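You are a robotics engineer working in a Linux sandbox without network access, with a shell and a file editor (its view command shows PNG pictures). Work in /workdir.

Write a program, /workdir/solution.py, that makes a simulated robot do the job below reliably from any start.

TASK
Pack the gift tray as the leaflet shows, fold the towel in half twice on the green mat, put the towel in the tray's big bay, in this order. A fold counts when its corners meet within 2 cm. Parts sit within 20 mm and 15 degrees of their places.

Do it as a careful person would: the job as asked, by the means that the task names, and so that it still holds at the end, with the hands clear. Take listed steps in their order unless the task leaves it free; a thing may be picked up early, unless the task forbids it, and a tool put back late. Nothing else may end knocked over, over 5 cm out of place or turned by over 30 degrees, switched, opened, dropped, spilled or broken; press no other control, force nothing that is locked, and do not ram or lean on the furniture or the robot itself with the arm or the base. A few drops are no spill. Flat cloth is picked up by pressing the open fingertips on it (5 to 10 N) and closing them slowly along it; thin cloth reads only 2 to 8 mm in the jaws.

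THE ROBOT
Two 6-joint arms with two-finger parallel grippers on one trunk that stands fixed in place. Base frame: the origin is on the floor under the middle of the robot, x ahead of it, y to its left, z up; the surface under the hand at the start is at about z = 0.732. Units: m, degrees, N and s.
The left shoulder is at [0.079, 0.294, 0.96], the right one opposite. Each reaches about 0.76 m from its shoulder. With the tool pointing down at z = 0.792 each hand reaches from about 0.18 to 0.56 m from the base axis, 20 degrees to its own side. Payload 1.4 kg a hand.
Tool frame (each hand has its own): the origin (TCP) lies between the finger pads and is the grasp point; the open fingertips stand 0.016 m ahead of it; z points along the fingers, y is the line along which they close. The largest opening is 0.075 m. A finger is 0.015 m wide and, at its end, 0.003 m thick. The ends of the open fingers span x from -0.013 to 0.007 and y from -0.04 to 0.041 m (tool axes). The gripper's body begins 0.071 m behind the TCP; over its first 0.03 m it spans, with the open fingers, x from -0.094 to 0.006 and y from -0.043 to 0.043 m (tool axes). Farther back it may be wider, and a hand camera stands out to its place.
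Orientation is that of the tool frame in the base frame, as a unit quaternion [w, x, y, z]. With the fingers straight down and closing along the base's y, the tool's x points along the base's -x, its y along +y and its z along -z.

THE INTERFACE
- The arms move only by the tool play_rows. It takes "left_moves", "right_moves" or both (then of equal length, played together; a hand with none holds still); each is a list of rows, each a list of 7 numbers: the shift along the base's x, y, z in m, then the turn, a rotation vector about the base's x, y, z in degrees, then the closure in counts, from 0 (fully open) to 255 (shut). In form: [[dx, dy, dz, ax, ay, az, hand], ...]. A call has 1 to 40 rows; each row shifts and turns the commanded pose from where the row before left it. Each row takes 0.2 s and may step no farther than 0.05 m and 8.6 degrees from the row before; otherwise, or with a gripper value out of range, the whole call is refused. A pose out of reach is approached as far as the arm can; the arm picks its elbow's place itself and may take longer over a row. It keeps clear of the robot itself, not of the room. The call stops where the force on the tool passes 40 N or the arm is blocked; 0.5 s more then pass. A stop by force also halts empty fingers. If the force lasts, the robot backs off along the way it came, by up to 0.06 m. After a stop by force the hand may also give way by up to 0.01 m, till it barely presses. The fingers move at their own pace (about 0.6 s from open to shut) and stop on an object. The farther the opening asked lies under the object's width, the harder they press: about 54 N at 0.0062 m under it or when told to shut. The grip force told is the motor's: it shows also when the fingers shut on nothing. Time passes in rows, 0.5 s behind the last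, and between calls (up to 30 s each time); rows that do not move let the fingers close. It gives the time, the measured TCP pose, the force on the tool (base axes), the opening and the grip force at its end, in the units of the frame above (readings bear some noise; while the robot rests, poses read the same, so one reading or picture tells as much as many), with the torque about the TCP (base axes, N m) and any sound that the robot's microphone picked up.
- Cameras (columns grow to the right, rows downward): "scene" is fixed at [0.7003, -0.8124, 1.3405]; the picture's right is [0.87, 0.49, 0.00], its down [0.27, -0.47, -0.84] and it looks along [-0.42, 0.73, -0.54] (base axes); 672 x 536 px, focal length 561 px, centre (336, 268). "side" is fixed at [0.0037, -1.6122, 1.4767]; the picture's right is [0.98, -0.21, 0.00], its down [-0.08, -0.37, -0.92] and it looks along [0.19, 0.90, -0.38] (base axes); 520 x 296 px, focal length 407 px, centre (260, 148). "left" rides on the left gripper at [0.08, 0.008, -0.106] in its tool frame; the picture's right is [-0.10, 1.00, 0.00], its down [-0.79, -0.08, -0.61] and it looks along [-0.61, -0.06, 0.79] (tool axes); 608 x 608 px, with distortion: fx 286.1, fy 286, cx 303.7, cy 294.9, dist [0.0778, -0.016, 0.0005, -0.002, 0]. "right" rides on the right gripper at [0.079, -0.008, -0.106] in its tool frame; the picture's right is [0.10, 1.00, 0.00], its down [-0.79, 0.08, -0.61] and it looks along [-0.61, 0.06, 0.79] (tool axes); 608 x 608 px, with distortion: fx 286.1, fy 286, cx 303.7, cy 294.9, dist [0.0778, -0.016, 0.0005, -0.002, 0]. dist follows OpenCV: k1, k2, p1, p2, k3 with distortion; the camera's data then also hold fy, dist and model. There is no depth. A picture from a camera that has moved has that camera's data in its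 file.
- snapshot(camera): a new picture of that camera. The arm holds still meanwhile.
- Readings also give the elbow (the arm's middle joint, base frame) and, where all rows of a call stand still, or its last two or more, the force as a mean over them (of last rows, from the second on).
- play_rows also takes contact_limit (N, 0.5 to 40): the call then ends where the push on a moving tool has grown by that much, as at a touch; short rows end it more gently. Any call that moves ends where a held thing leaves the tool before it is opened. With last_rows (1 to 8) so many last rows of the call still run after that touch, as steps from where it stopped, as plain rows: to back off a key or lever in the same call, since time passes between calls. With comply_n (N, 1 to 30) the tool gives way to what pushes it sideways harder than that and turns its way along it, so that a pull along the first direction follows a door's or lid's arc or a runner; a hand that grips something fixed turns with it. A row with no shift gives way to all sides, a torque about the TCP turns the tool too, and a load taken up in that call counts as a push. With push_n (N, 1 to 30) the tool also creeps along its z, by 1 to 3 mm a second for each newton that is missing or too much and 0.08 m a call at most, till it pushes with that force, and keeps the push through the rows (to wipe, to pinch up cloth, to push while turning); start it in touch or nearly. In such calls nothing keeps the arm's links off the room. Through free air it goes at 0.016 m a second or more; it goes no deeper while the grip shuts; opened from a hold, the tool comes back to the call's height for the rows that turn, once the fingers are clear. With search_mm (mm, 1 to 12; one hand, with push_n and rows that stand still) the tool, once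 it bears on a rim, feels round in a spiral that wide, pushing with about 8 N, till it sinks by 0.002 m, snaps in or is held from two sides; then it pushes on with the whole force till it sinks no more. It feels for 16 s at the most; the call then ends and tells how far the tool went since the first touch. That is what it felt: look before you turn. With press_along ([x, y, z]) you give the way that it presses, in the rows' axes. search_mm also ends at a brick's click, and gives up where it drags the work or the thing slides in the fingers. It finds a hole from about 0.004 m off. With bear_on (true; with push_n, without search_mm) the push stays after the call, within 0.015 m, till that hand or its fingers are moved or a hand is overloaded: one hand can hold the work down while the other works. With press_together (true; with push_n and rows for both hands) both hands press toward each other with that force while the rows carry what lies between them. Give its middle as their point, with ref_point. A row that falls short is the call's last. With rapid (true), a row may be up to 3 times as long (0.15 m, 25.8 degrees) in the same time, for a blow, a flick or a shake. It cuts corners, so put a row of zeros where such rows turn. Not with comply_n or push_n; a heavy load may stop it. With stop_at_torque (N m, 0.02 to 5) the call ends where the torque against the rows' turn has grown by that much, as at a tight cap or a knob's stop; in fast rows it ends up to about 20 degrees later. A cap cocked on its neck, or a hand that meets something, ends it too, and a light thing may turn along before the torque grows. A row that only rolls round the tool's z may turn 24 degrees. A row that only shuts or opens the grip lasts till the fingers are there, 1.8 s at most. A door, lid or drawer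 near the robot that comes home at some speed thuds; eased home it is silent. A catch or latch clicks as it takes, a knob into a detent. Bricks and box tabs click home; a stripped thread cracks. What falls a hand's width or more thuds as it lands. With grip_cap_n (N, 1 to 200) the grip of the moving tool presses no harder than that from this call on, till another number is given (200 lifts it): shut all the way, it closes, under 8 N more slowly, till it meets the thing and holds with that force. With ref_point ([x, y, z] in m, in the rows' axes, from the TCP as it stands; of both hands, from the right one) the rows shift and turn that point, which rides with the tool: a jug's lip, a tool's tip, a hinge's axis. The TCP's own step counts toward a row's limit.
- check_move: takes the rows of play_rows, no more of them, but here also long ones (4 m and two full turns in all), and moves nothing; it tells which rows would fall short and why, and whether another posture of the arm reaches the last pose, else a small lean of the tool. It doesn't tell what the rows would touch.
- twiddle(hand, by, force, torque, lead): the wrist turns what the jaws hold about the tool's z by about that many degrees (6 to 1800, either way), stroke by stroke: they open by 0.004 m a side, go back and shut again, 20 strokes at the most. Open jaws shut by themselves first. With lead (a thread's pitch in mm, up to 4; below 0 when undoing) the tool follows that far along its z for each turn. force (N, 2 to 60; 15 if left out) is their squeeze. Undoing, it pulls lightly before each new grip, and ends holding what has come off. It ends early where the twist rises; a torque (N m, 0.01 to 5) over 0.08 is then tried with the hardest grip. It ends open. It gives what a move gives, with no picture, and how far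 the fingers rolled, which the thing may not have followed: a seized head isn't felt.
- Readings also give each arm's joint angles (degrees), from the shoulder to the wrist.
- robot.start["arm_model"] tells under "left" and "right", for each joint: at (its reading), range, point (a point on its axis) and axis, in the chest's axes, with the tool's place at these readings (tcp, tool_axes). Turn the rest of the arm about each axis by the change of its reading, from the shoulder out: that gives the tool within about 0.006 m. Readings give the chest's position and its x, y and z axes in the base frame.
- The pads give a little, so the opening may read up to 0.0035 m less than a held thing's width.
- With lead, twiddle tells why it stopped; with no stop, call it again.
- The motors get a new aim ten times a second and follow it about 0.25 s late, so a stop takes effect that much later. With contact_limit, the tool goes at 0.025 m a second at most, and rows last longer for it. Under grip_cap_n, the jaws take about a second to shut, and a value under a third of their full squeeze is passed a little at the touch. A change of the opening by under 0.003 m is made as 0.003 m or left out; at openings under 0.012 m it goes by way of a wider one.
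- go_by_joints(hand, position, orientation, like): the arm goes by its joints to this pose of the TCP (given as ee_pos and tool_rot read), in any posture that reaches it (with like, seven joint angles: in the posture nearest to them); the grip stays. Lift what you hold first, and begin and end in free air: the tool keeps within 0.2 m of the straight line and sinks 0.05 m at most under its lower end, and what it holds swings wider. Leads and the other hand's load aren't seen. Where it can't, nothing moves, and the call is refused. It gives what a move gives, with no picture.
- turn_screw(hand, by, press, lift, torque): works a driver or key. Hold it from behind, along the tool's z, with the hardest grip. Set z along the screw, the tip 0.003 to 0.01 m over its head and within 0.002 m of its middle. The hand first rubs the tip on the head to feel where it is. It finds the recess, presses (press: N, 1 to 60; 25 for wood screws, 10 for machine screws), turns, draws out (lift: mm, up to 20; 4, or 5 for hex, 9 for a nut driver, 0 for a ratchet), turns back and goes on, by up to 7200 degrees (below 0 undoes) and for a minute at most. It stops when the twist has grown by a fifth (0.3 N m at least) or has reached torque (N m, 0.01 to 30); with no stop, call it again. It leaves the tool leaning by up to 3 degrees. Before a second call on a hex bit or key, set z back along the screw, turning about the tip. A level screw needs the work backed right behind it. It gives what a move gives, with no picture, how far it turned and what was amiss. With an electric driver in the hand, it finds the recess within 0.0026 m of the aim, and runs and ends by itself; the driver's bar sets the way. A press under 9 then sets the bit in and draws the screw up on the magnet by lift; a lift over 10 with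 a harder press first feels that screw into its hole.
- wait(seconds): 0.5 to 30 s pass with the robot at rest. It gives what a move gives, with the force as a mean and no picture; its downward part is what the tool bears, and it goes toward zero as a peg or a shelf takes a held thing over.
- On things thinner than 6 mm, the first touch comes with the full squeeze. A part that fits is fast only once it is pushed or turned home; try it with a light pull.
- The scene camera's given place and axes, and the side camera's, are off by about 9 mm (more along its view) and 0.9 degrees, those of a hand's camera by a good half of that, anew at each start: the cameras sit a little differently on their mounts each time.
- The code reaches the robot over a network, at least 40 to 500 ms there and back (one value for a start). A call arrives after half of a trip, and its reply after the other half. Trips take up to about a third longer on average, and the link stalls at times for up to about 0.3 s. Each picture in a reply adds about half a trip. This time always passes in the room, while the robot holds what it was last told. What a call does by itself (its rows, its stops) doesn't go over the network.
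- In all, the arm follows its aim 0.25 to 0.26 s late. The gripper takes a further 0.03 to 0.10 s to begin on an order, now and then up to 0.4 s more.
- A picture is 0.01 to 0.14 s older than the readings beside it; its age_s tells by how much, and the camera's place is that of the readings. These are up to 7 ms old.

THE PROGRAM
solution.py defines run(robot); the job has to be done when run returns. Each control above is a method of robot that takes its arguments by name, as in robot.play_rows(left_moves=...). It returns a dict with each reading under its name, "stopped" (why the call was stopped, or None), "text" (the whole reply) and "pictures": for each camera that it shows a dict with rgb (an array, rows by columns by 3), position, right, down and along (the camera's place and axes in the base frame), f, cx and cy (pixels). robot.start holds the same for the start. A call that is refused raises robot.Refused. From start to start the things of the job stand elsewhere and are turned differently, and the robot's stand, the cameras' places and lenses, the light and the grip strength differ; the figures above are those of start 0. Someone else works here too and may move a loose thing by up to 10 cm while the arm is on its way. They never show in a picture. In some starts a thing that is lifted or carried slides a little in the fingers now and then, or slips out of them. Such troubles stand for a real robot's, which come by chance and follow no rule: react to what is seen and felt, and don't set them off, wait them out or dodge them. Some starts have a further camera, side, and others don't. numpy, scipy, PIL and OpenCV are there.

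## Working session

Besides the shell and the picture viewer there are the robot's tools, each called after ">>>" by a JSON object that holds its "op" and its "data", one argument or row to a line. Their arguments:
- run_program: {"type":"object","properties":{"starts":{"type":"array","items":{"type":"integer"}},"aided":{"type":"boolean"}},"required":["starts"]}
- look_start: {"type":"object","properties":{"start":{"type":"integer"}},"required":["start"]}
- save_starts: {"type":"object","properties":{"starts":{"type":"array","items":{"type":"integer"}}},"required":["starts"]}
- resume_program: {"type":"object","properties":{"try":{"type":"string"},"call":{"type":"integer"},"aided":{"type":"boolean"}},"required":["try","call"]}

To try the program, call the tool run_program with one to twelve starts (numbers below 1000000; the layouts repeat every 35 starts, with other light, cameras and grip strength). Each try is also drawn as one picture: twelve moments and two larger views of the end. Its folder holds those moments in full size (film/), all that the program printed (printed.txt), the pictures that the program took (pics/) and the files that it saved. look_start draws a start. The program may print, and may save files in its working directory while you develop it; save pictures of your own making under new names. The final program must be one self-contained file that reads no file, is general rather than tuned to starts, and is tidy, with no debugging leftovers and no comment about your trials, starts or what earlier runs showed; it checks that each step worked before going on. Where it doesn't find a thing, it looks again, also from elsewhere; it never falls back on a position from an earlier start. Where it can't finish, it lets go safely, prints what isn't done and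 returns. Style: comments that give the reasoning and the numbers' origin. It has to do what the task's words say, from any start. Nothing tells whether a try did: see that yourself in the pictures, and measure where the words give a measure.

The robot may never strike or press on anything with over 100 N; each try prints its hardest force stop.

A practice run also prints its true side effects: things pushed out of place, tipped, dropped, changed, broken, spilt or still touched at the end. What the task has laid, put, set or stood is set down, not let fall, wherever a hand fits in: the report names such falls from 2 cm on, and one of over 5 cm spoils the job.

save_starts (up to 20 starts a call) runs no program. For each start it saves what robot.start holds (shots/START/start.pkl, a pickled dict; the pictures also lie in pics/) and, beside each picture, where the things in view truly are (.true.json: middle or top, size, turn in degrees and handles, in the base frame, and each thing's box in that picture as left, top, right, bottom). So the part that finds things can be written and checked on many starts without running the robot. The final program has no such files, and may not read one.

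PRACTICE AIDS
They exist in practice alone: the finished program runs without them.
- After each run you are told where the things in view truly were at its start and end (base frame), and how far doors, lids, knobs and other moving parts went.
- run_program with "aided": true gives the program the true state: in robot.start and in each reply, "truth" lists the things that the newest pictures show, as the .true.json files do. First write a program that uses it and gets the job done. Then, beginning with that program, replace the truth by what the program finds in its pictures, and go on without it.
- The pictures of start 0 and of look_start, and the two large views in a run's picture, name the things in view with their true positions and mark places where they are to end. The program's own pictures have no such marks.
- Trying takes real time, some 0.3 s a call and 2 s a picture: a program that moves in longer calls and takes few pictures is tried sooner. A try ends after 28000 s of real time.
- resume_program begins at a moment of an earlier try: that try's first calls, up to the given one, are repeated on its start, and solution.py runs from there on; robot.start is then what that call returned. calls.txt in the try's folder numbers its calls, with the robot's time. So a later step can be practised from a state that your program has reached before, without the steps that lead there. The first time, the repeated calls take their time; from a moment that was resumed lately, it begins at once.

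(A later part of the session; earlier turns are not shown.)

```bash
cd /workdir && for s in 31 43 52 50 25 29 21 18 0 11; do stat -c '%n %w %y' runs/041_start$s/out.txt | cut -c1-120; done; dmesg 2>/dev/null | tail -3; free -m; cat /sys/fs/cgroup/memory.max /sys/fs/cgroup/memory.peak /sys/fs/cgroup/memory.events 2>/dev/null; grep -v "^#" runs/041_start25/out.txt | tail -42 | cut -c1-190
```

```text
runs/041_start31/out.txt 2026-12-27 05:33:54.636585370 +0000 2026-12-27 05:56:33.424119333 +0000
runs/041_start43/out.txt 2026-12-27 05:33:21.976583992 +0000 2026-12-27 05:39:23.068599223 +0000
runs/041_start52/out.txt 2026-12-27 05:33:22.000583993 +0000 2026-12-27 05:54:22.713037641 +0000
runs/041_start50/out.txt 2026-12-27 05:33:21.608583977 +0000 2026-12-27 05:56:19.530968986 +0000
runs/041_start25/out.txt 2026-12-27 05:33:22.228584003 +0000 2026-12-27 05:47:09.424275659 +0000
runs/041_start29/out.txt 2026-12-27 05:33:54.988585385 +0000 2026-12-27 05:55:28.323168449 +0000
runs/041_start21/out.txt 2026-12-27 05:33:55.184585393 +0000 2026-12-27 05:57:52.940762448 +0000
runs/041_start18/out.txt 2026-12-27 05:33:54.932585382 +0000 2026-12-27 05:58:15.329031241 +0000
runs/041_start0/out.txt 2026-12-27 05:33:22.204584002 +0000 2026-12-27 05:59:17.736407618 +0000
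runs/041_start11/out.txt 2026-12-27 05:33:21.248583962 +0000 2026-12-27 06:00:16.868652106 +0000
               total        used        free      shared  buff/cache   available
Mem:            3984         367        3186          13         673        3616
Swap:              0           0           0
SLID right slide (455,-64,761|0 t1) err [ 4  0 -5] yaw -0 truetilt 1 q0.49 s0.95 w 0.0314
INHAND right slide (434,-619,820|0 t1) err [ 3 -1 -5] yaw -0 truetilt 0 q0.74 s0.94 w 0.0314
RECHECK right slide True (431,-622,735|1 t0) err [ 2  0 -1] yaw -0 truetilt 0 q0.92 s0.99 
INSPECTED right slide (430,-623,735|1 t0) err [ 2 -1 -1] yaw -0 truetilt 0 True
PLAN soap left c8.7 tilt39 pin [ 0.  0. 14.] hd180 w42 o62 goal (456,-62,736|120 t0) 0.6s
RECHECK soap True (677,182,730|174 t0) err [-1  1  0] yaw -0 truetilt 0 q0.92 s1.00 
RECHECK soap True (677,182,730|173 t0) err [-1  1  0] yaw -1 truetilt 0 q0.92 s1.00 
INHAND soap (673,185,758|173 t2) err [ 0  3 -1] yaw -1 truetilt 1 q0.91 s0.88 w 0.0413
INHAND soap (464,-62,782|121 t1) err [-1 -1 -1] yaw -1 truetilt 1 q0.73 s0.88 w 0.0413
RECHECK soap True (456,-60,736|122 t0) err [-1  2  0] yaw 1 truetilt 0 q0.36 s0.99 
PLAN soap right c2.2 tilt24 pin [ 0.  0. 14.] hd-90 w60 o75 goal (562,-533,735|90 t0) 0.7s
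RECHECK soap True (458,-63,736|121 t0) err [ 1 -1  0] yaw -0 truetilt 0 q0.59 s0.82 
RECHECK soap True (458,-61,736|121 t0) err [1 1 0] yaw -0 truetilt 0 q0.66 s0.98 
INHAND soap (453,-64,763|121 t1) err [ 1  1 -1] yaw 0 truetilt 1 q0.76 s0.89 w 0.0594
INHAND soap (564,-529,791|90 t0) err [ 1 -1  2] yaw -0 truetilt 2 q0.82 s0.91 w 0.0591
RECHECK soap True (566,-532,735|89 t0) err [6 2 0] yaw -2 truetilt 0 q0.95 s0.75 
INSPECTED soap (563,-532,735|90 t0) err [2 2 0] yaw -0 truetilt 0 True
PLAN brush left c9.0 tilt24 pin [ 0.  0. 11.] hd-90 w59 o75 goal (456,-62,736|80 t0) 0.6s
RECHECK brush True (584,330,730|119 t0) err [-1  1 -1] yaw 1 truetilt 0 q0.82 s1.00 
LOSE brush [0.584 0.33  0.742]
RECHECK brush False LOST q-1.16 s1.00 [('brush', 'q-1.16 s1.00')]
FAILED approach brush
EXAMINED brush True [0.589 0.257 0.742]
SEARCHED brush (589,257,730|117 t0) err [-1 -1 -1] yaw 0 truetilt 0 6s
PLAN brush left c9.1 tilt24 pin [ 0.  0. 11.] hd-90 w59 o75 goal (456,-62,736|80 t0) 0.6s
RECHECK brush True (588,257,730|117 t0) err [-1 -1 -1] yaw 0 truetilt 0 q0.80 s1.00 
RECHECK brush True (587,257,730|117 t0) err [-2 -1 -1] yaw 0 truetilt 0 q0.79 s1.00 
INHAND brush (583,256,758|117 t1) err [-2 -1 -3] yaw 0 truetilt 0 q0.73 s0.95 w 0.0587
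INHAND brush (460,-59,782|81 t0) err [-3  2 -1] yaw 0 truetilt 0 q0.78 s0.94 w 0.0587
RECHECK brush True (456,-62,736|80 t0) err [ 0  0 -1] yaw 0 truetilt 0 q0.71 s0.96 
PLAN brush right c4.4 tilt26 pin [ 0.  6. 11.] hd-90 w59 o75 goal (563,-601,735|90 t0) 0.6s
RECHECK brush True (458,-64,736|80 t0) err [ 1 -1 -1] yaw 0 truetilt 0 q0.78 s0.94 
RECHECK brush True (459,-63,736|80 t0) err [ 2 -1 -1] yaw 0 truetilt 0 q0.75 s1.00 
INHAND brush (456,-66,769|80 t1) err [ 1  0 -2] yaw 0 truetilt 1 q0.78 s0.95 w 0.0587
INHAND brush (565,-596,790|90 t0) err [ 3 -2 -2] yaw 0 truetilt 1 q0.50 s0.81 w 0.0587
RECHECK brush True (548,-593,735|85 t0) err [-11  -3  -1] yaw -4 truetilt 0 q0.27 s0.22 
LOSE brush [ 0.548 -0.593  0.747]
EXAMINED brush False [ 0.403 -0.506  0.752]
EXAMINED brush False [ 0.225 -0.065  0.742]
EXAMINED brush False [0.636 0.286 0.746]
RSS 446
PARTS left slide [0. 0.] -2 right slide [-3.  4.] 1 soap [0. 5.] -96 brush [-4.  4.] -91 bottle [102. 919.] 36
```

```bash
cd /workdir && cat src/g_sight.py src/c_parts.py
```

```text
# ---------------------------------------------------------------------------------------------
# Finding the parts in pictures
# ---------------------------------------------------------------------------------------------

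# Each material's colour after white balance, as (red - green, green - blue) in shares of the
# brightness: a line from its purest to its most washed-out look, and how far off it may be.
COLOURS = {"table": ((0.33, -0.012), (0.015, 0.012), 0), "mat": ((-0.13, 0.09), (-0.06, 0.045), 0),
           "cloth": ((-0.078, -0.073), (-0.05, -0.045), 0), "stripe": ((-0.05, -0.045), (0.003, 0.01), 0),
           "wood": ((0.17, 0.17), (0.06, 0.10), 0), "grey": ((0.0, 0.005), (0.02, 0.035), 0),
           "foam": ((-0.12, -0.13), (-0.088, -0.086), 0.09),
           "soap": ((0.03, 0.058), (-0.015, -0.005), 0.04), "label": ((-0.09, -0.083), (0.005, 0.02), 0.06),
           "red": ((0.60, -0.01), (0.38, -0.015), 0.16), "bristles": ((0.45, 0.0), (0.025, 0.057), 0.04),
           "yellow": ((0.10, 0.35), (0.075, 0.24), 0.09), "cap": ((0.012, 0.032), (0.005, 0.018), 0.04)}
COLOUR_STEP = 0.015      # a colour nearer to one material by this much counts fully for it

# Large things are drawn from many points, as some of these may lie behind the camera.
TABLE_CLOUD = box_surface((-0.2, -0.8, -0.02), (0.49, 0.493, TABLE_Z - MAT_Z), 0.03)
MAT_CLOUD = box_surface((*-MAT_HALF, -0.002), (*MAT_HALF, 0.001), 0.02)
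TRAY_CLOUDS = [box_surface(corners.min(0), corners.max(0), 0.02) for corners in TRAY_SOLIDS]


def colour_distance(hues, name):
    a, b = np.array(COLOURS[name][:2], np.float32)
    along = np.clip((hues - a) @ (b - a) / ((b - a) @ (b - a)), 0, 1)
    return np.linalg.norm(hues - a - along[..., None] * (b - a), axis=-1)


class Solid:
    """A convex body that shows some of the materials; with none given, it may show anything."""

    def __init__(self, points, *materials):
        self.points, self.materials = points, materials
        self.faces = spatial.ConvexHull(points).equations

    def may_hide(self, eye, points):
        """It cannot if it is flat, or if one of its faces has the eye and the points outside."""
        core = points.mean(0) + 0.8 * (points - points.mean(0))      # their place is not exact
        heights = np.vstack([eye, core]) @ self.faces[:, :3].T + self.faces[:, 3]
        return self.points[:, 2].max() > TOWEL_Z + 0.002 and not (heights > -0.003).all(0).any()


class Screen:
    """A view cast onto a plane through the scene: there, straight edges are straight again."""

    def __init__(self, view, frame, half, cell):
        self.grid = Grid(-np.ones(2) * half, np.ones(2) * half + cell / 2, cell)
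        self.camera, self.to_plane = view.camera[:3, 3], inverse(frame)
        self.eye = carry(self.to_plane, self.camera)
        pixels = view.project(self.grid.points @ frame[:3, :2].T + frame[:3, 3])
        self.hues = -np.diff(sample(view.shares, pixels), axis=-1)
        self.steps = sample(view.steps, pixels)
        self.clear = sample(np.float32(view.clear & ~view.cream), pixels) > 0.9

    def blank(self):
        return np.zeros(self.grid.shape, np.uint8)

    def paint(self, image, points, value):
        local = carry(self.to_plane, points) - self.eye
        local = local[local[:, 2] < -0.01]
        if len(local) > 2:
            flat = self.eye[:2] - local[:, :2] * self.eye[2] / local[:, 2:]
            fill_hull(image, (flat - self.grid.low)[:, ::-1] / self.grid.cell, value)

    def weigh(self, part, solids, frame=None):
        """Per colour of the part, how far each cell speaks for it (+1) or for its background (-1).

        The solids are listed from back to front. Cells where one may hide the part count nothing.
        """
        behind, hidden = self.blank(), self.blank()
        for k, solid in enumerate(solids):
            hides = (not solid.materials if frame is None
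                     else solid.may_hide(self.camera, carry(frame, part.surface)))
            self.paint(hidden if hides else behind, solid.points, k + 1)
        kinds = [("grey",)] + [solid.materials or ("grey",) for solid in solids]
        background = np.ones(self.grid.shape, np.float32)
        for name in {name for k in np.unique(behind) for name in kinds[k]}:
            cells = np.array([name in kind for kind in kinds])[behind]
            background[cells] = np.minimum(background[cells], colour_distance(self.hues[cells], name))
        self.clear &= hidden == 0
        # A colour that is neither's, as of a side lit by its surroundings, counts hardly at all.
        lowest = np.interp(background, (0.025, 0.05), (-1, -0.1))
        # Lit from above, foam has the towel's blue. There a slide is told by its outline: a step in
        # brightness of 2.5 % a pixel counts as much as a strip of its colour 7.5 mm wide.
        alike = np.array([part.soft and "cloth" in kind for kind in kinds])[behind] & (self.hues[..., 1] < -0.03)
        lowest[alike] = -0.25
        self.edges = self.clear * alike * (np.minimum(self.steps / 0.025, 1) - 0.5) * 0.015 / self.grid.cell
        self.evidence = []
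        for name in part.colours:
            lead = np.minimum(background, COLOURS[name][2]) - colour_distance(self.hues, name)
            self.evidence.append(np.float32(self.clear * np.clip(lead / COLOUR_STEP, lowest, 1)))
        return self

    def masks(self, part, frame):
        """The cells that each colour of the part would cover."""
        labels = self.blank()
        pieces = sorted(zip(part.solids(frame), part.pieces),
                        key=lambda piece: -np.linalg.norm(piece[0].mean(0) - self.camera))
        for corners, (colour, _) in pieces:
            self.paint(labels, corners, part.colours.index(colour) + 1)
        return [labels == k + 1 for k in range(len(part.colours))]

    def score(self, part, frame):
        """The evidence under the part's silhouette, as an area."""
        masks = self.masks(part, frame)
        total = sum(evidence[mask].sum() for evidence, mask in zip(self.evidence, masks))
        if part.soft:
            total += self.edges[cv2.morphologyEx(np.uint8(masks[0]), cv2.MORPH_GRADIENT, disc(1)) > 0].sum() / 2
        return total * self.grid.cell ** 2

    def areas(self, part, frame):
        """The area of the part's silhouette that is in sight, and its whole area."""
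        covered = np.any(self.masks(part, frame), axis=0)
        return np.array([(covered & self.clear).sum(), covered.sum()]) * self.grid.cell ** 2


def facing_screen(view, part, frame, solids):
    middle = carry(frame, part.middle)
    towards = unit(view.camera[:3, 3] - middle)
    across = unit(np.cross(view.camera[:3, 1], towards))
    return Screen(view, pose(middle, np.c_[across, np.cross(towards, across), towards]),
                  1.2 * part.radius + 0.02, part.radius / 90).weigh(part, solids, frame)


def polish(part, frame, screens, axes, spreads):
    """The pose with the most evidence near this one, found by ever smaller steps.

    `spreads` tell how far the part may plausibly have shifted along (m) and turned about (degrees)
    each of the axes, which pass through its middle; 0 where it cannot have. Returns the pose and
    its score.
    """
    middle = carry(frame, part.middle)
    spreads = np.array(spreads, float)
    free = np.flatnonzero(spreads)
    units = np.r_[np.ones(3), np.ones(3) * math.degrees(1 / part.radius)]

    def moved(change):
        turn = rotation(axes @ change[3:])
        return pose(middle + axes @ change[:3] - turn @ middle, turn) @ frame

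    @functools.lru_cache(maxsize=None)
    def merit(change):
        # Straying by a spread costs as much as missing a strip of 0.5 mm along the part.
        strain = np.sum((np.array(change)[free] / spreads[free]) ** 2) * 0.001 * part.radius
        return sum(screen.score(part, moved(np.array(change))) for screen in screens) - strain

    singles = [sign * np.eye(6)[k] * units for k in free for sign in (1, -1)]
    pairs = [a + b for a, b in itertools.combinations(singles, 2) if not a @ b]
    best = np.zeros(6)
    for size in (0.004, 0.002, 0.001, 0.0005):
        for _ in range(12):
            before = best
            for steps in (singles, pairs):
                for step in steps if best is before else []:
                    best = max(best, np.round(best + size * step, 6), key=lambda change: merit(tuple(change)))
            if best is before:
                break
    return moved(best), merit(tuple(best))


def likely_spots(part, views, middle, reach, solids):
    """Where around `middle`, and at its height, the views agree on the part's colours; best first."""
    screens = [Screen(view, pose(middle), reach, 0.005).weigh(part, solids) for view in views]
    evidence = sum(np.max(screen.evidence, axis=0) for screen in screens)
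    evidence = cv2.GaussianBlur(evidence, (0, 0), part.radius / 4 / 0.005)
    peaks = (evidence == cv2.dilate(evidence, disc(int(part.radius / 0.005)))) & (evidence > 0.1)
    spots = screens[0].grid.points[peaks][np.argsort(-evidence[peaks])]
    return [middle + np.r_[spot, 0] for spot in spots]


def sweep(part, views, frames, solids):
    """Shift each of some poses, which share their middle, to its best place nearby.

    On a level screen a shift of the part just shifts its silhouette, so one correlation tries all
    shifts. Returns the best of them.
    """
    cell = part.radius / 25
    steps = int((0.015 + part.radius / 3) / cell)
    level = pose(carry(frames[0], part.middle))
    half = (int((part.radius + 0.04) / cell) + steps) * cell
    screens = [Screen(view, level, half, cell).weigh(part, solids, frames[0]) for view in views]
    results = []
    for frame in frames:
        scores = sum(cv2.matchTemplate(evidence, mask[steps:-steps, steps:-steps].astype(np.float32), cv2.TM_CCORR)
                     * screen.eye[2] / np.linalg.norm(screen.eye)      # a slanted view is drawn out
                     for screen in screens for evidence, mask in zip(screen.evidence, screen.masks(part, frame)))
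        best = np.unravel_index(scores.argmax(), scores.shape)
        results.append((shifted(frame, np.r_[(np.array(best) - steps) * cell, 0]), scores[best]))
    return max(results, key=lambda result: result[1])[0]


# The words on the slides' heels as strokes (mm, to the right and up from the word's middle).
WORDS = {"left slide": [[(-13, 3.6), (-13, -3.4), (-8, -3.4)],
                        [(-1, 3.4), (-6, 3.4), (-6, -3.4), (-0.7, -3.4)], [(-6, 0), (-1.3, 0)],
                        [(6.5, 3.4), (1.8, 3.4), (1.8, -3.6)], [(1.8, -0.2), (6.3, -0.2)],
                        [(8, 3.4), (14.2, 3.4)], [(11.2, 3.4), (11.2, -3.6)]],
         "right slide": [[(-13.6, -3), (-13.6, 2.7), (-10.8, 2.7), (-9.7, 1.3), (-10.8, -0.2), (-13.6, -0.2)],
                         [(-11.3, -0.2), (-9.5, -3)], [(-7.2, 3), (-7.2, -3)],
                         [(0, 1.7), (-2, 2.8), (-4, 2), (-4.7, 0), (-4, -2.2), (-2, -2.8), (0.2, -2),
                          (0.2, -0.3), (-2, -0.3)],
                         [(2.7, 3), (2.7, -3)], [(7, 3), (7, -3)], [(2.7, 0), (7, 0)],
                         [(9, 2.7), (14, 2.7)], [(11.4, 2.7), (11.4, -3)]]}
WORD_MIDDLE = np.array([-0.073, 0.0, 0.016])      # in the slide's frame


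def read_heel(view, frame):
    """How well the heel of a slide in this pose correlates with each of the two words."""
    def fine_detail(image):
        return cv2.GaussianBlur(image, (0, 0), 1.5) - cv2.GaussianBlur(image, (0, 0), 6)

    down, right = np.mgrid[-44:44, -80:80] * 0.00025       # 4 cells to the mm, 6 mm to spare
    pixels = view.project(carry(frame, WORD_MIDDLE - np.dstack([down, right, 0 * down])))
    heel = fine_detail(np.log(sample(view.brightness, pixels) + 1))
    scores = []
    for strokes in WORDS.values():
        word = np.ones(heel.shape, np.float32)
        cv2.polylines(word, [np.int32(np.multiply(stroke, (4, -4)) + (80.5, 44.5)) for stroke in strokes], False, 0, 5)
        scores.append(cv2.matchTemplate(heel, fine_detail(word)[24:-24, 24:-24], cv2.TM_CCOEFF_NORMED).max())
    return np.array(scores)


# ---------------------------------------------------------------------------------------------
# The parts: shapes (mm), grips, and their places as the leaflet shows them
# ---------------------------------------------------------------------------------------------

def rounded_box(half_x, half_y, low, high, radius):
    directions = unit(np.array([d for d in itertools.product((0, 1), repeat=3) if any(d)], float))
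    corner = np.array([half_x, half_y, (high - low) / 2]) - radius + radius * directions
    return np.vstack([corner * signs for signs in itertools.product((-1, 1), repeat=3)]) + (
        0, 0, (low + high) / 2)


def turned_shape(*profile):
    """A body of revolution from (radius, height) pairs."""
    angles = np.radians(np.arange(0, 360, 15))
    return np.vstack([np.c_[r * np.cos(angles), r * np.sin(angles), np.full(len(angles), z)]
                      for r, z in profile])


# The right slide, toe towards +x, measured from its silhouettes. The sole: x, its right and left
# edge, its bottom and top.
SOLE = np.array([(-94.5, -7, 7, 2, 26), (-91, -17.5, 18, 1, 26), (-84, -24, 24, 0, 25),
                 (-72, -28.5, 28.5, 0, 23), (-55, -29, 29, 0, 21.5), (-35, -29, 28.5, 0, 21),
                 (-15, -32, 30.5, 0, 21), (10, -35.5, 35, 0, 21), (33, -37, 38, 0, 21),
                 (55, -36, 38, 0, 22.5), (70, -32, 35, 0.5, 24), (82, -26, 30, 2.5, 26),
                 (90, -17, 22.5, 4, 27.5), (94.5, -3.5, 11.5, 4.5, 28.5)])
# Its side: share of its height, and how far it is drawn in there.
SOLE_SIDE = np.array([(0, 4), (0.2, 1.5), (0.5, 0), (0.8, 0.5), (1, 4)])
# The strap's rear and front arch: x and y of the right foot, of the left foot, x and z of the top.
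STRAP = np.array([(-14, -30, -11, 31, -12, 61), (54, -32, 51, 37, 42, 41)])


def slide_pieces(side):
    pieces = []
    for rows in (SOLE[:6], SOLE[5:8], SOLE[7:]):       # the waist is hollow, each stretch convex
        pieces.append(np.array([(x * (1 - inset / 94.5), y, low + share * (high - low))
                                for x, right, left, low, high in rows for share, inset in SOLE_SIDE
                                for y in (right + inset * (left - right) / 56,
                                          left - inset * (left - right) / 56)]))
    across = (1 - np.cos(np.radians(np.arange(0, 181, 15)))) / 2
    rise = np.sin(np.radians(np.arange(0, 181, 15)))
    arches = []
    for x0, y0, x1, y1, top_x, top_z in STRAP:
        xs = x0 + (x1 - x0) * across
        arches.append(np.c_[xs + (top_x - (x0 + x1) / 2) * rise, y0 + (y1 - y0) * across,
                            20 + (top_z - 20) * rise ** 0.8])
    return [("foam", piece * (1, side, 1)) for piece in pieces + [np.vstack(arches)]]


PINCH = np.array([0.0, 0.0, 0.010])       # 6 to 8 mm from the fingertip, whichever way it is tilted
WIDEST_GRIP = 0.069
# A hand that cannot stand square to a part takes it askew; the closing jaws then turn the part.
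SKEWS, SKEW_COST = (0, -12, 12, -24, 24), 0.5
TILTS = 120      # the grips of one pinch, 3 degrees apart


class Part:
    """A thing to be packed: convex pieces of one colour each, listed from the bottom up.

    A pinch is (x, y, z, heading of the hand, skew, cost). `turns` are the turns about the vertical
    that leave the part looking as the leaflet shows it, `topples` the ways it may fall over.
    `place` is its x and y in the tray, how far along y from there it is best let down, and how
    far along y it is then pushed to leave room for the next part.
    """

    def __init__(self, name, pieces, pinches, turns, topples, place):
        self.name, self.turns, self.topples = name, turns, topples
        self.pieces = [(colour, corners * 1e-3) for colour, corners in pieces]
        self.corners = np.vstack([corners for _, corners in self.pieces])
        self.middle = (self.corners.min(0) + self.corners.max(0)) / 2
        self.radius = np.linalg.norm(self.corners - self.middle, axis=1).max()
        self.colours = list(dict.fromkeys(colour for colour, _ in pieces))
        self.soft, self.round = "foam" in self.colours, len(turns) > 2
        self.place, self.aim = np.array([place[:2], (place[0], place[1] + place[2])]) * 1e-3
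        self.nudge = place[3] * 1e-3
        self.faces = [spatial.ConvexHull(corners).equations for _, corners in self.pieces]
        cloud = box_surface(self.corners.min(0), self.corners.max(0), 0.012)
        self.surface = np.unique(self.corners[spatial.cKDTree(self.corners).query(cloud)[1]], axis=0)
        # A grip is the tool's pose in the part's frame: a pinch, with the hand turned by any
        # angle about the line along which it closes.
        tilts = np.array([pose(-axes @ PINCH, axes) for axes in (tool_axes(0, 3 * k) for k in range(TILTS))])
        self.grips = np.vstack([flat_pose(x * 1e-3, y * 1e-3, z * 1e-3, heading + skew) @ tilts
                                for x, y, z, heading, skew, _ in pinches])
        self.grip_costs = np.repeat([cost + abs(skew) * SKEW_COST for *_, skew, cost in pinches], TILTS)
        # For each grip, the one that it ends as once the jaws have turned the part square.
        square = [pinches.index((*pinch[:4], 0, pinch[5])) for pinch in pinches]
        self.holds = (np.array(square)[:, None] * TILTS + np.arange(TILTS)).ravel()
        self.pose = None         # None while it is not known where the part lies
        self.hint = None         # then, about where it was last
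        self.false_alarms = 0    # how often it was missed in a picture and found in its old place

    def solids(self, frame=None):
        return [carry(self.pose if frame is None else frame, corners) for _, corners in self.pieces]

    def lose(self):
        self.pose, self.hint = None, carry(self.pose, self.middle)

    def is_near(self, frame, distance, angle):
        """Whether the part lies as in this frame, or turned so that it looks the same."""
        gaps = [gap(self.pose, frame @ flat_pose(0, 0, 0, turn - self.turns[0])) for turn in self.turns]
        return any(d < distance and a < angle for d, a in gaps)

    @functools.lru_cache(maxsize=None)
    def width(self, grip):
        """The opening at which the pads meet the part; infinite if more than the pads would."""
        tool = self.grips[grip]
        body, pads = carry(tool, GRIPPER_POINTS), carry(tool, hand_points(0.0)[len(GRIPPER_POINTS):] * (1, 0, 1))
        extent = 0.0
        for faces in self.faces:
            if (body @ faces[:, :3].T + faces[:, 3]).max(1).min() < 0.002:
                return math.inf
            # Where the lines through the pads, along which they close, enter and leave the piece.
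            slopes = faces[:, :3] @ tool[:3, 1] + 1e-9
            cuts = -(pads @ faces[:, :3].T + faces[:, 3]) / slopes
            low, high = cuts[:, slopes < 0].max(1), cuts[:, slopes > 0].min(1)
            extent = max(extent, np.max(np.maximum(-low, high), where=low < high, initial=0.0))
        return 2 * extent if 2 * extent <= WIDEST_GRIP else math.inf


def box_pinches(half_x, half_y, heights):
    """Across the length or the width, at the middle or, to reach further, nearer one end."""
    pinches = []
    for heading, along in ((0, half_x), (90, half_y), (180, half_x), (270, half_y)):
        for share, (z, cost), skew in itertools.product((0, 0.35, 0.65), heights, SKEWS):
            x, y, _ = rot_z(heading) @ (-share * along, 0, 0)
            pinches.append((x, y, z, heading, skew, cost + 5 * share))
    return pinches


def make_parts():
    """The parts in the leaflet's order. The tray's x points from the slides' heels to their toes."""
    # A slide is held by its sole, as near the strap (and its centre of weight) as the hand fits.
    waist = [(x, 0, 14, heading, 0, abs(x + 26) / 12)
             for x in (-10, -18, -26, -36, -48, -60, -72) for heading in (0, 180)]
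    soap = [("soap", rounded_box(30, 21, 0, 26, 5)), ("label", rounded_box(29, 11.5, 25.6, 26, 0))]
    brush = [("red", rounded_box(29.5, 16.5, 0, 10.5, 4.5)), ("bristles", rounded_box(26.5, 14.5, 10, 24, 0))]
    bottle = [("yellow", turned_shape((13.5, 0), (15.3, 1.5), (15.3, 50), (10, 58.5))),
              ("cap", turned_shape((10, 58.5), (10, 72)))]
    round_body = [(0, 0, z, heading, 0, cost) for z, cost in ((45, 0), (30, 1))
                  for heading in range(0, 360, 15)]
    slide_topples, box_topples = [rot_x(90), rot_x(-90), rot_x(180)], [rot_x(90), rot_y(90), rot_x(180)]
    return [Part("left slide", slide_pieces(-1), waist, [0], slide_topples, (-30, -52, 2, 0)),
            Part("right slide", slide_pieces(1), waist, [0], slide_topples, (-30, -138, 4, 0)),
            Part("soap", soap, box_pinches(30, 21, ((14, 0), (20, 0.5))), [90, 270], box_topples, (102, -41, -2, 0)),
            Part("brush", brush, box_pinches(30, 17, ((11, 0),)), [90, 270], box_topples, (102, -108, -6, 7)),
            Part("bottle", bottle, round_body, range(0, 360, 15), [rot_y(90)], (102, -161, 4, 0))]
```

```bash
cd /workdir && cat dev/t_p.py dev/ld.py; grep -n -B3 -A12 "RECHECK brush True (548" runs/041_start25/out.txt | cut -c1-170; cat src/j_pack.py
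```

```text
from rc import *
d=pickle.load(open('/workdir/runs/%s/log.pkl'%sys.argv[1],'rb')); byn={e['n']:e for e in d['log']}
sheet([cv2.resize(byn[int(n)]['pic']['rgb'],(600,600)) for n in sys.argv[2:]],3)
import os; os.environ['OMP_NUM_THREADS']='1'
import build,pickle,time; build.load('y'); from sol import *
np.set_printoptions(linewidth=220,suppress=True,precision=4)
class FakeRobot:
    def __init__(s,start): s.start=start
def load(run):
    d=pickle.load(open(f'/workdir/runs/{run}/log.pkl','rb')); arms=Arms(FakeRobot(d['log'][0]['read']))
    arms.calibration.state=d['state']; arms.calibration.covariance=d['cov']; arms.gains=d['gains']; V=[]
    for e in d['log']:
        if e['cam'] in HANDS: v=arms.prepare(View(e['pic'],e['cam'],e['joints'],e['slack'],e['opening']))
        else: v=View(e['pic']); v.classify(np.ones(3))
        v.e=e; V.append(v)
    m=d['T'].get('green mat'); G=arms.calibration.mat@inverse(flat_pose(*m['top'][:2],MAT_Z,wrap(m['yaw']+90,180))) if m else None
    return arms,V,d,G
NAMES=['blue left-foot slide','blue right-foot slide','soap bar','nail brush','bubble bath']
def crop(v,c,size,out=300,img=None):
    u=v.project(np.array([c]))[0]; z=((c-v.camera[:3,3])@v.camera[:3,2]); k=out/(size*286/z*(1+.5*np.sum(((u-v.centre)/286)**2)))
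    M=np.array([[k,0,out/2-k*u[0]],[0,k,out/2-k*u[1]]]); return cv2.warpAffine(v.rgb if img is None else img,M,(out,out),flags=cv2.INTER_CUBIC),M
def sheet(ims,cols,name='m'):
    ims=list(ims); ims+=[np.zeros_like(ims[0])]*(-len(ims)%cols)
    cv2.imwrite(f'/workdir/pics/{name}.png',np.vstack([np.hstack(ims[i:i+cols]) for i in range(0,len(ims),cols)])[:,:,::-1])
def ck(run,n=None):
    import glob,sol
    f=f'/workdir/runs/{run}/ck_{n}.pkl' if n else sorted(glob.glob(f'/workdir/runs/{run}/ck_*.pkl'),key=lambda f:int(f.split('_')[-1][:-4]))[-1]
    class U(pickle.Unpickler):
        def persistent_load(s,p): return None if p=='tap' else getattr(sol,p[4:])
    return U(open(f,'rb')).load()
305-#239 t466.3 (682+1.8) 2  r [0.5379, -0.5896, 0.7522] [-33  69  49  42  76 -30] F [-0.6, 0.2, 0.6] w 0.065 0.1  
306-#240 t469.5 (683+3.0) 12  r [0.5354, -0.5858, 0.8047] [-33  66  44  52  76 -30] F [-1.8, 0.2, -1.5] w 0.065 0.0  
307-#241 snap right idx 64 (1.8)
308:RECHECK brush True (548,-593,735|85 t0) err [-11  -3  -1] yaw -4 truetilt 0 q0.27 s0.22 
309-LOSE brush [ 0.548 -0.593  0.747]
310-#242 t473.0 (688+2.4) 10  r [0.5353, -0.5859, 0.8375] [-33  65  37  59  76 -30] F [0.4, -0.6, -1.2] w 0.065 0.1  
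311-#243 t474.6 (691+1.3) 3  l [0.2879, 0.3096, 0.9686] [ -2  -4 111  69  90  -2] F [2.0, -0.5, 0.8] w 0.0749 0.1  
312-#244 t477.0 (693+2.1) 8  r [0.4804, -0.5377, 0.8877] [-28  35  82  38  97  11] F [3.2, -2.1, 0.6] w 0.0749 0.0  
313-#245 snap right idx 65 (1.8)
314-#246 t480.2 (698+2.2) 3  r [0.47, -0.5214, 0.8858] [-27  31  87  36  97  12] F [2.3, -1.0, 0.1] w 0.0749 0.1  
315-#247 snap right idx 66 (1.8)
316-#248 t483.8 (703+2.5) 5  r [0.4229, -0.5436, 0.9088] [-34  37  71  60  92   7] F [-3.3, 2.9, -0.5] w 0.0749 0.1  
317-#249 snap right idx 67 (1.9)
318-#250 t487.4 (709+2.7) 4  r [0.3453, -0.5477, 0.9024] [-41  24  92  53  90   0] F [6.9, -4.5, 1.8] w 0.0749 0.0  
319-#251 snap right idx 68 (2.2)
320-#252 t493.0 (718+3.9) 9  r [0.3856, -0.4549, 0.8645] [-19  19 110  40 116  58] F [2.2, -1.1, 0.0] w 0.0749 0.0  


# ---------------------------------------------------------------------------------------------
# Packing the parts
# ---------------------------------------------------------------------------------------------

FOAM_SQUEEZED = 0.54      # the full grip squeezes a foam slide to this share of its width


class Slip(Exception):
    """The part has left the jaws."""


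class Move:
    """One part taken up and set down by one hand, with a look before every step."""

    def __init__(self, scene, part, plan):
        self.scene, self.arms, self.part, self.plan, self.hand = scene, scene.arms, part, plan, plan.hand
        self.hold, self.width = part.grips[part.holds[plan.grip]], part.width(part.holds[plan.grip])
        self.squeezed = self.width * (FOAM_SQUEEZED if part.soft else 1.0)
        self.held = inverse(self.hold)          # the part's pose in the tool frame
        self.goal = inverse(self.arms.calibration.tray) @ plan.goal      # it moves with the tray

    def approach(self):
        """Bring the open jaws around the part, if it still lies as planned; tells whether they are."""
        arms, scene, hand, part = self.arms, self.scene, self.hand, self.part
        planned, grip = part.pose, part.grips[self.plan.grip]
        heights = (max(HOVER, SAFE_Z - (planned @ grip)[2, 3]), HOVER)
        tool = next(tool for tool in (arms.above(hand, planned @ grip, h) for h in heights) if tool is not None)
        scene.go(hand, arms.reach(hand, [tool])[0], self.plan.opening)
        for height in (HOVER / 2, 0.0):
            if not scene.recheck(part, scene.look(hand)) or not part.is_near(planned, 0.008, 6):
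                return False
            tool = arms.above(hand, part.pose @ grip, height)
            if tool is None:
                return False
            if not arms.arrive(hand, tool):      # the fingers have landed on something
                self.give_up_grip()
                return False
        return True

    def close(self):
        """Shut the jaws; tells whether they hold the part."""
        arms, hand, part = self.arms, self.hand, self.part
        # The jaws centre the part and turn it square; the rest of the hand's miss stays.
        miss = inverse(arms.tool(hand)) @ part.pose @ part.grips[self.plan.grip]
        self.held = shifted(self.held, miss[:3, 3] * (1, 0, 1))
        if not part.soft:
            arms.grip([hand], self.width - 0.002, rows=3)      # slowly, so as not to knock it
        for _ in range(3):
            if not arms.grip([hand], 0.0, rows=2):
                break
        if -0.008 < arms.opening[hand] - self.squeezed < 0.015:
            return True
        arms.grip([hand], self.plan.opening, rows=3)
        self.give_up_grip()
        return False

    def give_up_grip(self):
        """Have the part looked at afresh, and prefer other pinches from now on."""
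        if self.part.pose is not None:
            self.part.lose()
        self.part.grip_costs.reshape(-1, TILTS)[self.plan.grip // TILTS] += 3

    def check(self, result=None):
        """Pass on the result of a move, unless the jaws have shut on nothing."""
        if self.arms.opening[self.hand] < self.squeezed / 2:
            raise Slip()
        return result

    def has_slid(self):
        """See how the part sits in the jaws. Under 5 mm and 7 degrees, the eyes are as likely to err."""
        squeeze = self.arms.opening[self.hand] / self.width if self.part.soft else 1.0
        seen = self.scene.in_jaws(self.part, self.held, squeeze, self.scene.look(self.hand))
        distance, angle = gap(inverse(self.held), inverse(seen))
        if distance < 0.005 and angle < 7:
            self.held = shifted(self.held, 0.3 * carry(seen - self.held, self.part.middle))
            return False
        self.held, self.hold = seen, inverse(seen)
        return True

    def find_way(self, to_towel):
        """A path for the lifted part to above its goal, or else to the next best one; None if none."""
        hand, tray, planner = self.hand, self.arms.calibration.tray, Planner(self.scene, self.part)
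        start = shifted(self.arms.tool(hand), -CARRY_LIFTS[0] * UP)
        choices = [((tray @ self.goal)[None], 0.0), planner.relays([self.goal[:3, :3]])]
        if self.scene.in_tray(tray @ self.goal):
            choices = choices[1:] if to_towel else [choices[0], planner.places(), choices[1]]
        for (goals, costs), spare in itertools.product(choices, (0.0, 0.005)):
            goals = goals + spare * (pose(UP) - np.eye(4))       # the fingertips may now reach lower
            costs = costs + planner.strain(hand, goals, self.hold[None], room=0.5)[:, 0]
            way = planner.way(hand, start, self.hold, self.width, goals, costs)
            if way:
                self.goal = inverse(tray) @ goals[way[0]]
                return way[1]
        return None

    def carry(self, to_towel):
        """Take the lifted part over, on a new way whenever it has slid; tells whether it got there."""
        arms, hand = self.arms, self.hand
        for _ in range(4):
            path = self.find_way(to_towel)
            if path is None:
                return False
            stopped = (self.check(arms.move({hand: [arms.calibration.true_tool(hand, path[0])]}, pace=0.3))
                       or self.check(arms.follow({hand: path}, pace=0.5)))
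            if not (self.has_slid() or stopped):
                break
        return not stopped

    def lower(self):
        """Set the part down on its goal; tells whether it got all the way down."""
        arms, hand, tray = self.arms, self.hand, self.arms.calibration.tray
        goal, in_tray = tray @ self.goal @ inverse(self.held), self.scene.in_tray(tray @ self.goal)
        for height in (arms.tool(hand)[2, 3] - goal[2, 3], 0.008, 0.0):
            tool = arms.above(hand, goal, height)
            if tool is None:
                return False
            if not self.check(arms.arrive(hand, tool, strokes=2)):
                return height < 0.01 and not in_tray      # on the towel there is nothing else to meet
        if in_tray and self.part.nudge:
            self.check(arms.arrive(hand, shifted(goal, self.part.nudge * tray[:3, 1]), strokes=2))
        return True

    def deliver(self):
        """Lift, carry and lower the part. What will not go into the tray is taken to the towel."""
        for misses in range(4):
            self.check(self.arms.rise(self.hand, CARRY_LIFTS[0], pace=0.25))
            self.has_slid()
            if not self.carry(to_towel=misses > 1):
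                return False
            if self.lower():
                return True
        return False

    def put_down(self):
        """With no way to go, lower the part onto whatever is under it."""
        load = np.vstack([carry(self.held, self.part.surface), hand_points(round(self.width + RELEASE_SPARE, 3))])
        headroom = self.scene.space(without=self.part).headroom(carry(self.arms.tool(self.hand), load), 0.0)
        self.arms.rise(self.hand, -headroom, pace=0.2)

    def release(self, delivered):
        """Let go, and see whether the part stays as it was set down."""
        arms, scene, hand, part = self.arms, self.scene, self.hand, self.part
        if not delivered:
            self.put_down()
        position, axes = (arms.tool(hand) @ self.held)[:3, 3], (arms.calibration.tray @ self.goal)[:3, :3]
        expected = part.pose = scene.rested(part, pose(position, axes))
        arms.grip([hand], min(self.width + RELEASE_SPARE + 0.002, OPEN), rows=2)
        arms.rise(hand, HOVER)
        view = scene.look(hand)
        if delivered:
            scene.recheck(part, view)
        if part.pose is not None:
            if not (delivered and part.is_near(expected, 0.009, 8)):
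                part.lose()
            elif scene.in_tray(part.pose):
                scene.inspect(part, view)

    def run(self):
        try:
            if not (self.approach() and self.close()):
                return
        except Trouble:
            return self.give_up_grip()
        try:
            try:
                delivered = self.deliver()
            except Trouble:
                delivered = False
            self.release(delivered)
        except Slip:
            self.part.pose = self.arms.tool(self.hand) @ self.held
            self.part.lose()


def tug(scene, part, hand, tool, shift):
    """Move a part along the table with the shut fingertips: pressed on foam, or else from behind."""
    arms, planned = scene.arms, part.pose
    scene.go(hand, arms.reach(hand, [arms.above(hand, tool, HOVER)])[0], 0.0)
    if scene.recheck(part, scene.look(hand)) and part.is_near(planned, 0.008, 6):
        tool = shifted(tool, (part.pose - planned)[:3, 3])
        if all(end is not None and arms.arrive(hand, end) for end in (arms.above(hand, tool, z) for z in (0.03, 0.002))):
            press = dict(push_n=4, press_along=[0, 0, -1]) if part.soft else {}
            arms.grip([hand], 0.0, rows=5, **press)
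            arms.move({hand: [shifted(arms.tool(hand), shift)]}, pace=0.12, **press)
            part.pose = shifted(part.pose, shift)
        part.lose()


def clear_around(scene, part):
    """Move the nearest loose neighbour that can be taken onto the towel; tells whether one was."""
    loose = [other for other in scene.others(part) if not scene.is_packed(other)]
    for other in sorted(loose, key=lambda other: gap(other.pose, part.pose)[0]):
        planner = Planner(scene, other)
        plan = gap(other.pose, part.pose)[0] < 0.2 and planner.plan_either(*planner.relays())
        if plan:
            Move(scene, other, plan).run()
            return True
    return False


def pack(scene, part):
    """Bring one part to its place, in as many moves as that takes."""
    for _ in range(12):
        for lost in scene.parts:
            if lost.pose is None:
                scene.search(lost)
        if scene.is_packed(part):
            return
        planner = Planner(scene, part)
        plan = planner.next_move()
        way = None if plan else planner.tug()
        if plan:
            Move(scene, part, plan).run()
        elif way:
            tug(scene, part, *way)
        elif not clear_around(scene, part):
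            raise Trouble(f"no hand can take the {part.name}")
    raise Trouble(f"the {part.name} did not get to its place")
```

```bash
cd /workdir/dev && grep -h -A1 "RECHECK brush" ../runs/032*/out.txt ../runs/041*/out.txt | grep -E "735\|.*|LOSE" | cut -c1-130; python3 t_p.py 041_start25 241 245 247 249 251 253
```

```text
PLAN brush right c1.3 tilt21 pin [ 0.  0. 11.] hd90 w59 o75 goal (497,-604,735|-90 t0) 0.4s
RECHECK brush True (496,-597,735|-91 t0) err [ 2  1 -1] yaw 0 truetilt 0 q0.73 s0.73 
RECHECK brush True (495,-598,735|-91 t0) err [ 1 -1 -1] yaw 0 truetilt 0 q0.82 s1.00 
RECHECK bottle True (498,-646,735|-120 t0) err [2 0 0] yaw 0 truetilt 0 q0.66 s1.00 
PLAN brush right c7.7 tilt26 pin [ 0. 11. 11.] hd-90 w59 o75 goal (602,-548,735|90 t0) 0.7s
RECHECK brush True (603,-545,735|90 t0) err [ 1 -3 -1] yaw 1 truetilt 0 q0.82 s0.66 
RECHECK brush True (603,-543,735|89 t0) err [ 0 -1 -1] yaw -0 truetilt 0 q0.94 s1.00 
RECHECK bottle True (602,-595,735|-165 t0) err [ 1 -2  0] yaw -0 truetilt 0 q0.70 s1.00 
PLAN brush right c2.0 tilt21 pin [ 0.  0. 11.] hd90 w59 o75 goal (507,-553,735|-89 t0) 0.4s
RECHECK brush True (507,-544,735|-90 t0) err [ 1 -1 -1] yaw -0 truetilt 0 q0.72 s0.77 
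RECHECK brush True (507,-543,735|-90 t0) err [ 0  0 -1] yaw -0 truetilt 0 q0.88 s1.00 
RECHECK bottle True (509,-594,735|-59 t0) err [ 1 -1  0] yaw -0 truetilt 0 q0.76 s1.00 
PLAN brush right c5.6 tilt26 pin [ 0. 11. 11.] hd-90 w59 o75 goal (558,-604,735|90 t0) 0.7s
RECHECK brush True (555,-597,735|88 t0) err [ 2 -2 -1] yaw -1 truetilt 0 q0.44 s0.57 
RECHECK brush True (555,-597,735|88 t0) err [ 0 -2 -1] yaw -1 truetilt 0 q0.61 s1.00 
RECHECK bottle True (560,-649,735|-105 t0) err [ 2 -1  0] yaw -0 truetilt 0 q0.75 s1.00 
PLAN brush right c1.7 tilt21 pin [ 0.  0. 11.] hd90 w59 o75 goal (497,-413,735|-90 t0) 0.4s
RECHECK brush True (496,-409,735|-90 t0) err [ 2 -2 -1] yaw 0 truetilt 0 q0.82 s0.79 
RECHECK brush True (497,-407,735|-90 t0) err [ 1 -1 -1] yaw 1 truetilt 0 q0.88 s1.00 
RECHECK bottle True (496,-455,735|-90 t0) err [ 1 -3  0] yaw 0 truetilt 0 q0.79 s0.92 
PLAN brush right c1.4 tilt24 pin [ 0.  0. 11.] hd90 w59 o75 goal (556,-503,735|-90 t0) 0.3s
RECHECK brush True (554,-498,735|-91 t0) err [ 1  0 -1] yaw 0 truetilt 0 q0.47 s0.67 
RECHECK brush True (553,-497,735|-91 t0) err [ 0  0 -1] yaw 0 truetilt 0 q0.88 s1.00 
RECHECK bottle True (557,-544,735|-90 t0) err [1 0 0] yaw 0 truetilt 0 q0.80 s1.00 
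PLAN brush right c1.1 tilt21 pin [ 0.  0. 11.] hd90 w59 o75 goal (540,-505,735|-90 t0) 0.4s
RECHECK brush True (537,-502,735|-91 t0) err [ 1 -1 -1] yaw 0 truetilt 0 q0.74 s0.72 
RECHECK brush True (537,-501,735|-91 t0) err [ 1 -1 -1] yaw 0 truetilt 0 q0.71 s1.00 
RECHECK bottle True (540,-552,735|-90 t0) err [ 2 -1  0] yaw 0 truetilt 0 q0.62 s1.00 
PLAN brush right c1.2 tilt24 pin [ 0.  0. 11.] hd90 w59 o75 goal (552,-501,735|-90 t0) 0.3s
RECHECK brush True (553,-495,735|-91 t0) err [ 1 -2 -1] yaw -1 truetilt 0 q0.49 s0.82 
RECHECK brush True (552,-495,735|-90 t0) err [ 0 -1 -1] yaw 0 truetilt 0 q0.58 s1.00 
RECHECK bottle True (550,-547,735|-90 t0) err [ 1 -2  0] yaw 0 truetilt 0 q0.75 s1.00 
PLAN brush right c1.0 tilt21 pin [ 0.  0. 11.] hd-90 w59 o75 goal (496,-551,735|90 t0) 0.3s
RECHECK brush True (496,-544,735|89 t0) err [ 0 -2 -1] yaw 0 truetilt 0 q0.71 s0.73 
RECHECK brush True (496,-544,735|89 t0) err [-1 -1 -1] yaw 0 truetilt 0 q0.91 s1.00 
RECHECK bottle True (497,-593,735|-134 t0) err [ 1 -3  0] yaw 0 truetilt 0 q0.69 s1.00 
PLAN brush right c1.4 tilt18 pin [ 0.  0. 11.] hd0 w33 o53 goal (443,-610,735|-90 t0) 0.5s
RECHECK brush True (442,-601,735|-90 t0) err [ 1  0 -1] yaw -1 truetilt 0 q0.64 s0.78 
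RECHECK brush True (442,-602,735|-90 t0) err [ 1 -1 -1] yaw -0 truetilt 0 q0.81 s0.53 
RECHECK bottle True (444,-655,735|-90 t0) err [ 2 -2  0] yaw 0 truetilt 0 q0.79 s0.93 
PLAN brush right c1.7 tilt18 pin [ 0.  0. 11.] hd90 w59 o75 goal (442,-508,735|-90 t0) 0.4s
RECHECK brush True (440,-502,735|-92 t0) err [ 0 -1 -1] yaw 0 truetilt 0 q0.71 s0.74 
RECHECK brush True (440,-501,735|-92 t0) err [ 0  0 -1] yaw 0 truetilt 0 q0.79 s0.60 
RECHECK bottle True (443,-552,735|-105 t0) err [ 1 -1  0] yaw 0 truetilt 0 q0.75 s0.94 
PLAN brush right c3.8 tilt26 pin [-0. -6. 11.] hd90 w59 o75 goal (556,-601,735|-90 t0) 0.6s
RECHECK brush True (553,-594,735|-90 t0) err [ 0 -2 -1] yaw 0 truetilt 0 q0.52 s0.56 
RECHECK brush True (553,-593,735|-90 t0) err [ 0 -2 -1] yaw 0 truetilt 0 q0.92 s1.00 
RECHECK bottle True (558,-644,735|-105 t0) err [ 1 -2  0] yaw -0 truetilt 0 q0.74 s1.00 
PLAN brush right c7.5 tilt26 pin [ 0. 11. 11.] hd-90 w59 o75 goal (604,-551,735|90 t0) 0.7s
RECHECK brush True (605,-546,735|89 t0) err [ 2 -1 -1] yaw 1 truetilt 0 q0.80 s0.66 
RECHECK brush True (604,-545,735|88 t0) err [ 1  0 -1] yaw 0 truetilt 0 q0.92 s1.00 
RECHECK bottle True (604,-595,735|-165 t0) err [ 1 -1  0] yaw -0 truetilt 0 q0.66 s1.00 
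PLAN brush right c4.4 tilt26 pin [ 0.  6. 11.] hd-90 w59 o75 goal (563,-601,735|90 t0) 0.6s
RECHECK brush True (548,-593,735|85 t0) err [-11  -3  -1] yaw -4 truetilt 0 q0.27 s0.22 
LOSE brush [ 0.548 -0.593  0.747]
PLAN brush right c1.1 tilt21 pin [ 0.  0. 11.] hd90 w59 o75 goal (539,-505,735|-90 t0) 0.3s
RECHECK brush True (530,-502,735|-92 t0) err [-8 -2 -1] yaw -3 truetilt 0 q0.82 s0.36 
LOSE brush [ 0.53  -0.502  0.747]
RECHECK brush True (540,-500,735|90 t0) err [ 1 -1 -1] yaw -0 truetilt 0 q0.69 s0.61 
RECHECK bottle True (541,-550,735|-105 t0) err [ 2 -2  0] yaw 0 truetilt 0 q0.77 s0.95 
PLAN brush right c1.4 tilt24 pin [ 0.  0. 11.] hd-90 w59 o75 goal (555,-547,735|91 t0) 0.4s
RECHECK brush True (542,-542,735|85 t0) err [-10   0  -1] yaw -5 truetilt 0 q0.31 s0.34 
LOSE brush [ 0.542 -0.542  0.747]
RECHECK brush True (552,-542,735|92 t0) err [ 1 -1 -1] yaw 1 truetilt 0 q0.53 s0.85 
RECHECK bottle True (556,-593,735|-105 t0) err [ 1 -1  0] yaw 0 truetilt 0 q0.73 s0.83 
PLAN brush right c2.2 tilt24 pin [ 0.  0. 11.] hd90 w59 o75 goal (541,-556,735|-90 t0) 0.5s
RECHECK brush True (539,-549,735|88 t0) err [ 2 -1 -1] yaw -0 truetilt 0 q0.85 s0.86 
RECHECK bottle True (542,-598,735|-90 t0) err [ 2 -1  0] yaw 0 truetilt 0 q0.79 s1.00 
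PLAN brush right c1.9 tilt21 pin [ 0.  0. 11.] hd0 w33 o53 goal (505,-559,735|-90 t0) 0.4s
RECHECK brush True (504,-538,735|-91 t0) err [ 2 11 -1] yaw -2 truetilt 0 q0.37 s0.32 
LOSE brush [ 0.504 -0.538  0.747]
RECHECK brush True (503,-549,735|91 t0) err [ 2  0 -1] yaw 0 truetilt 0 q0.49 s0.66 
RECHECK bottle True (506,-601,735|-90 t0) err [ 2 -1  0] yaw 0 truetilt 0 q0.85 s0.75 
```

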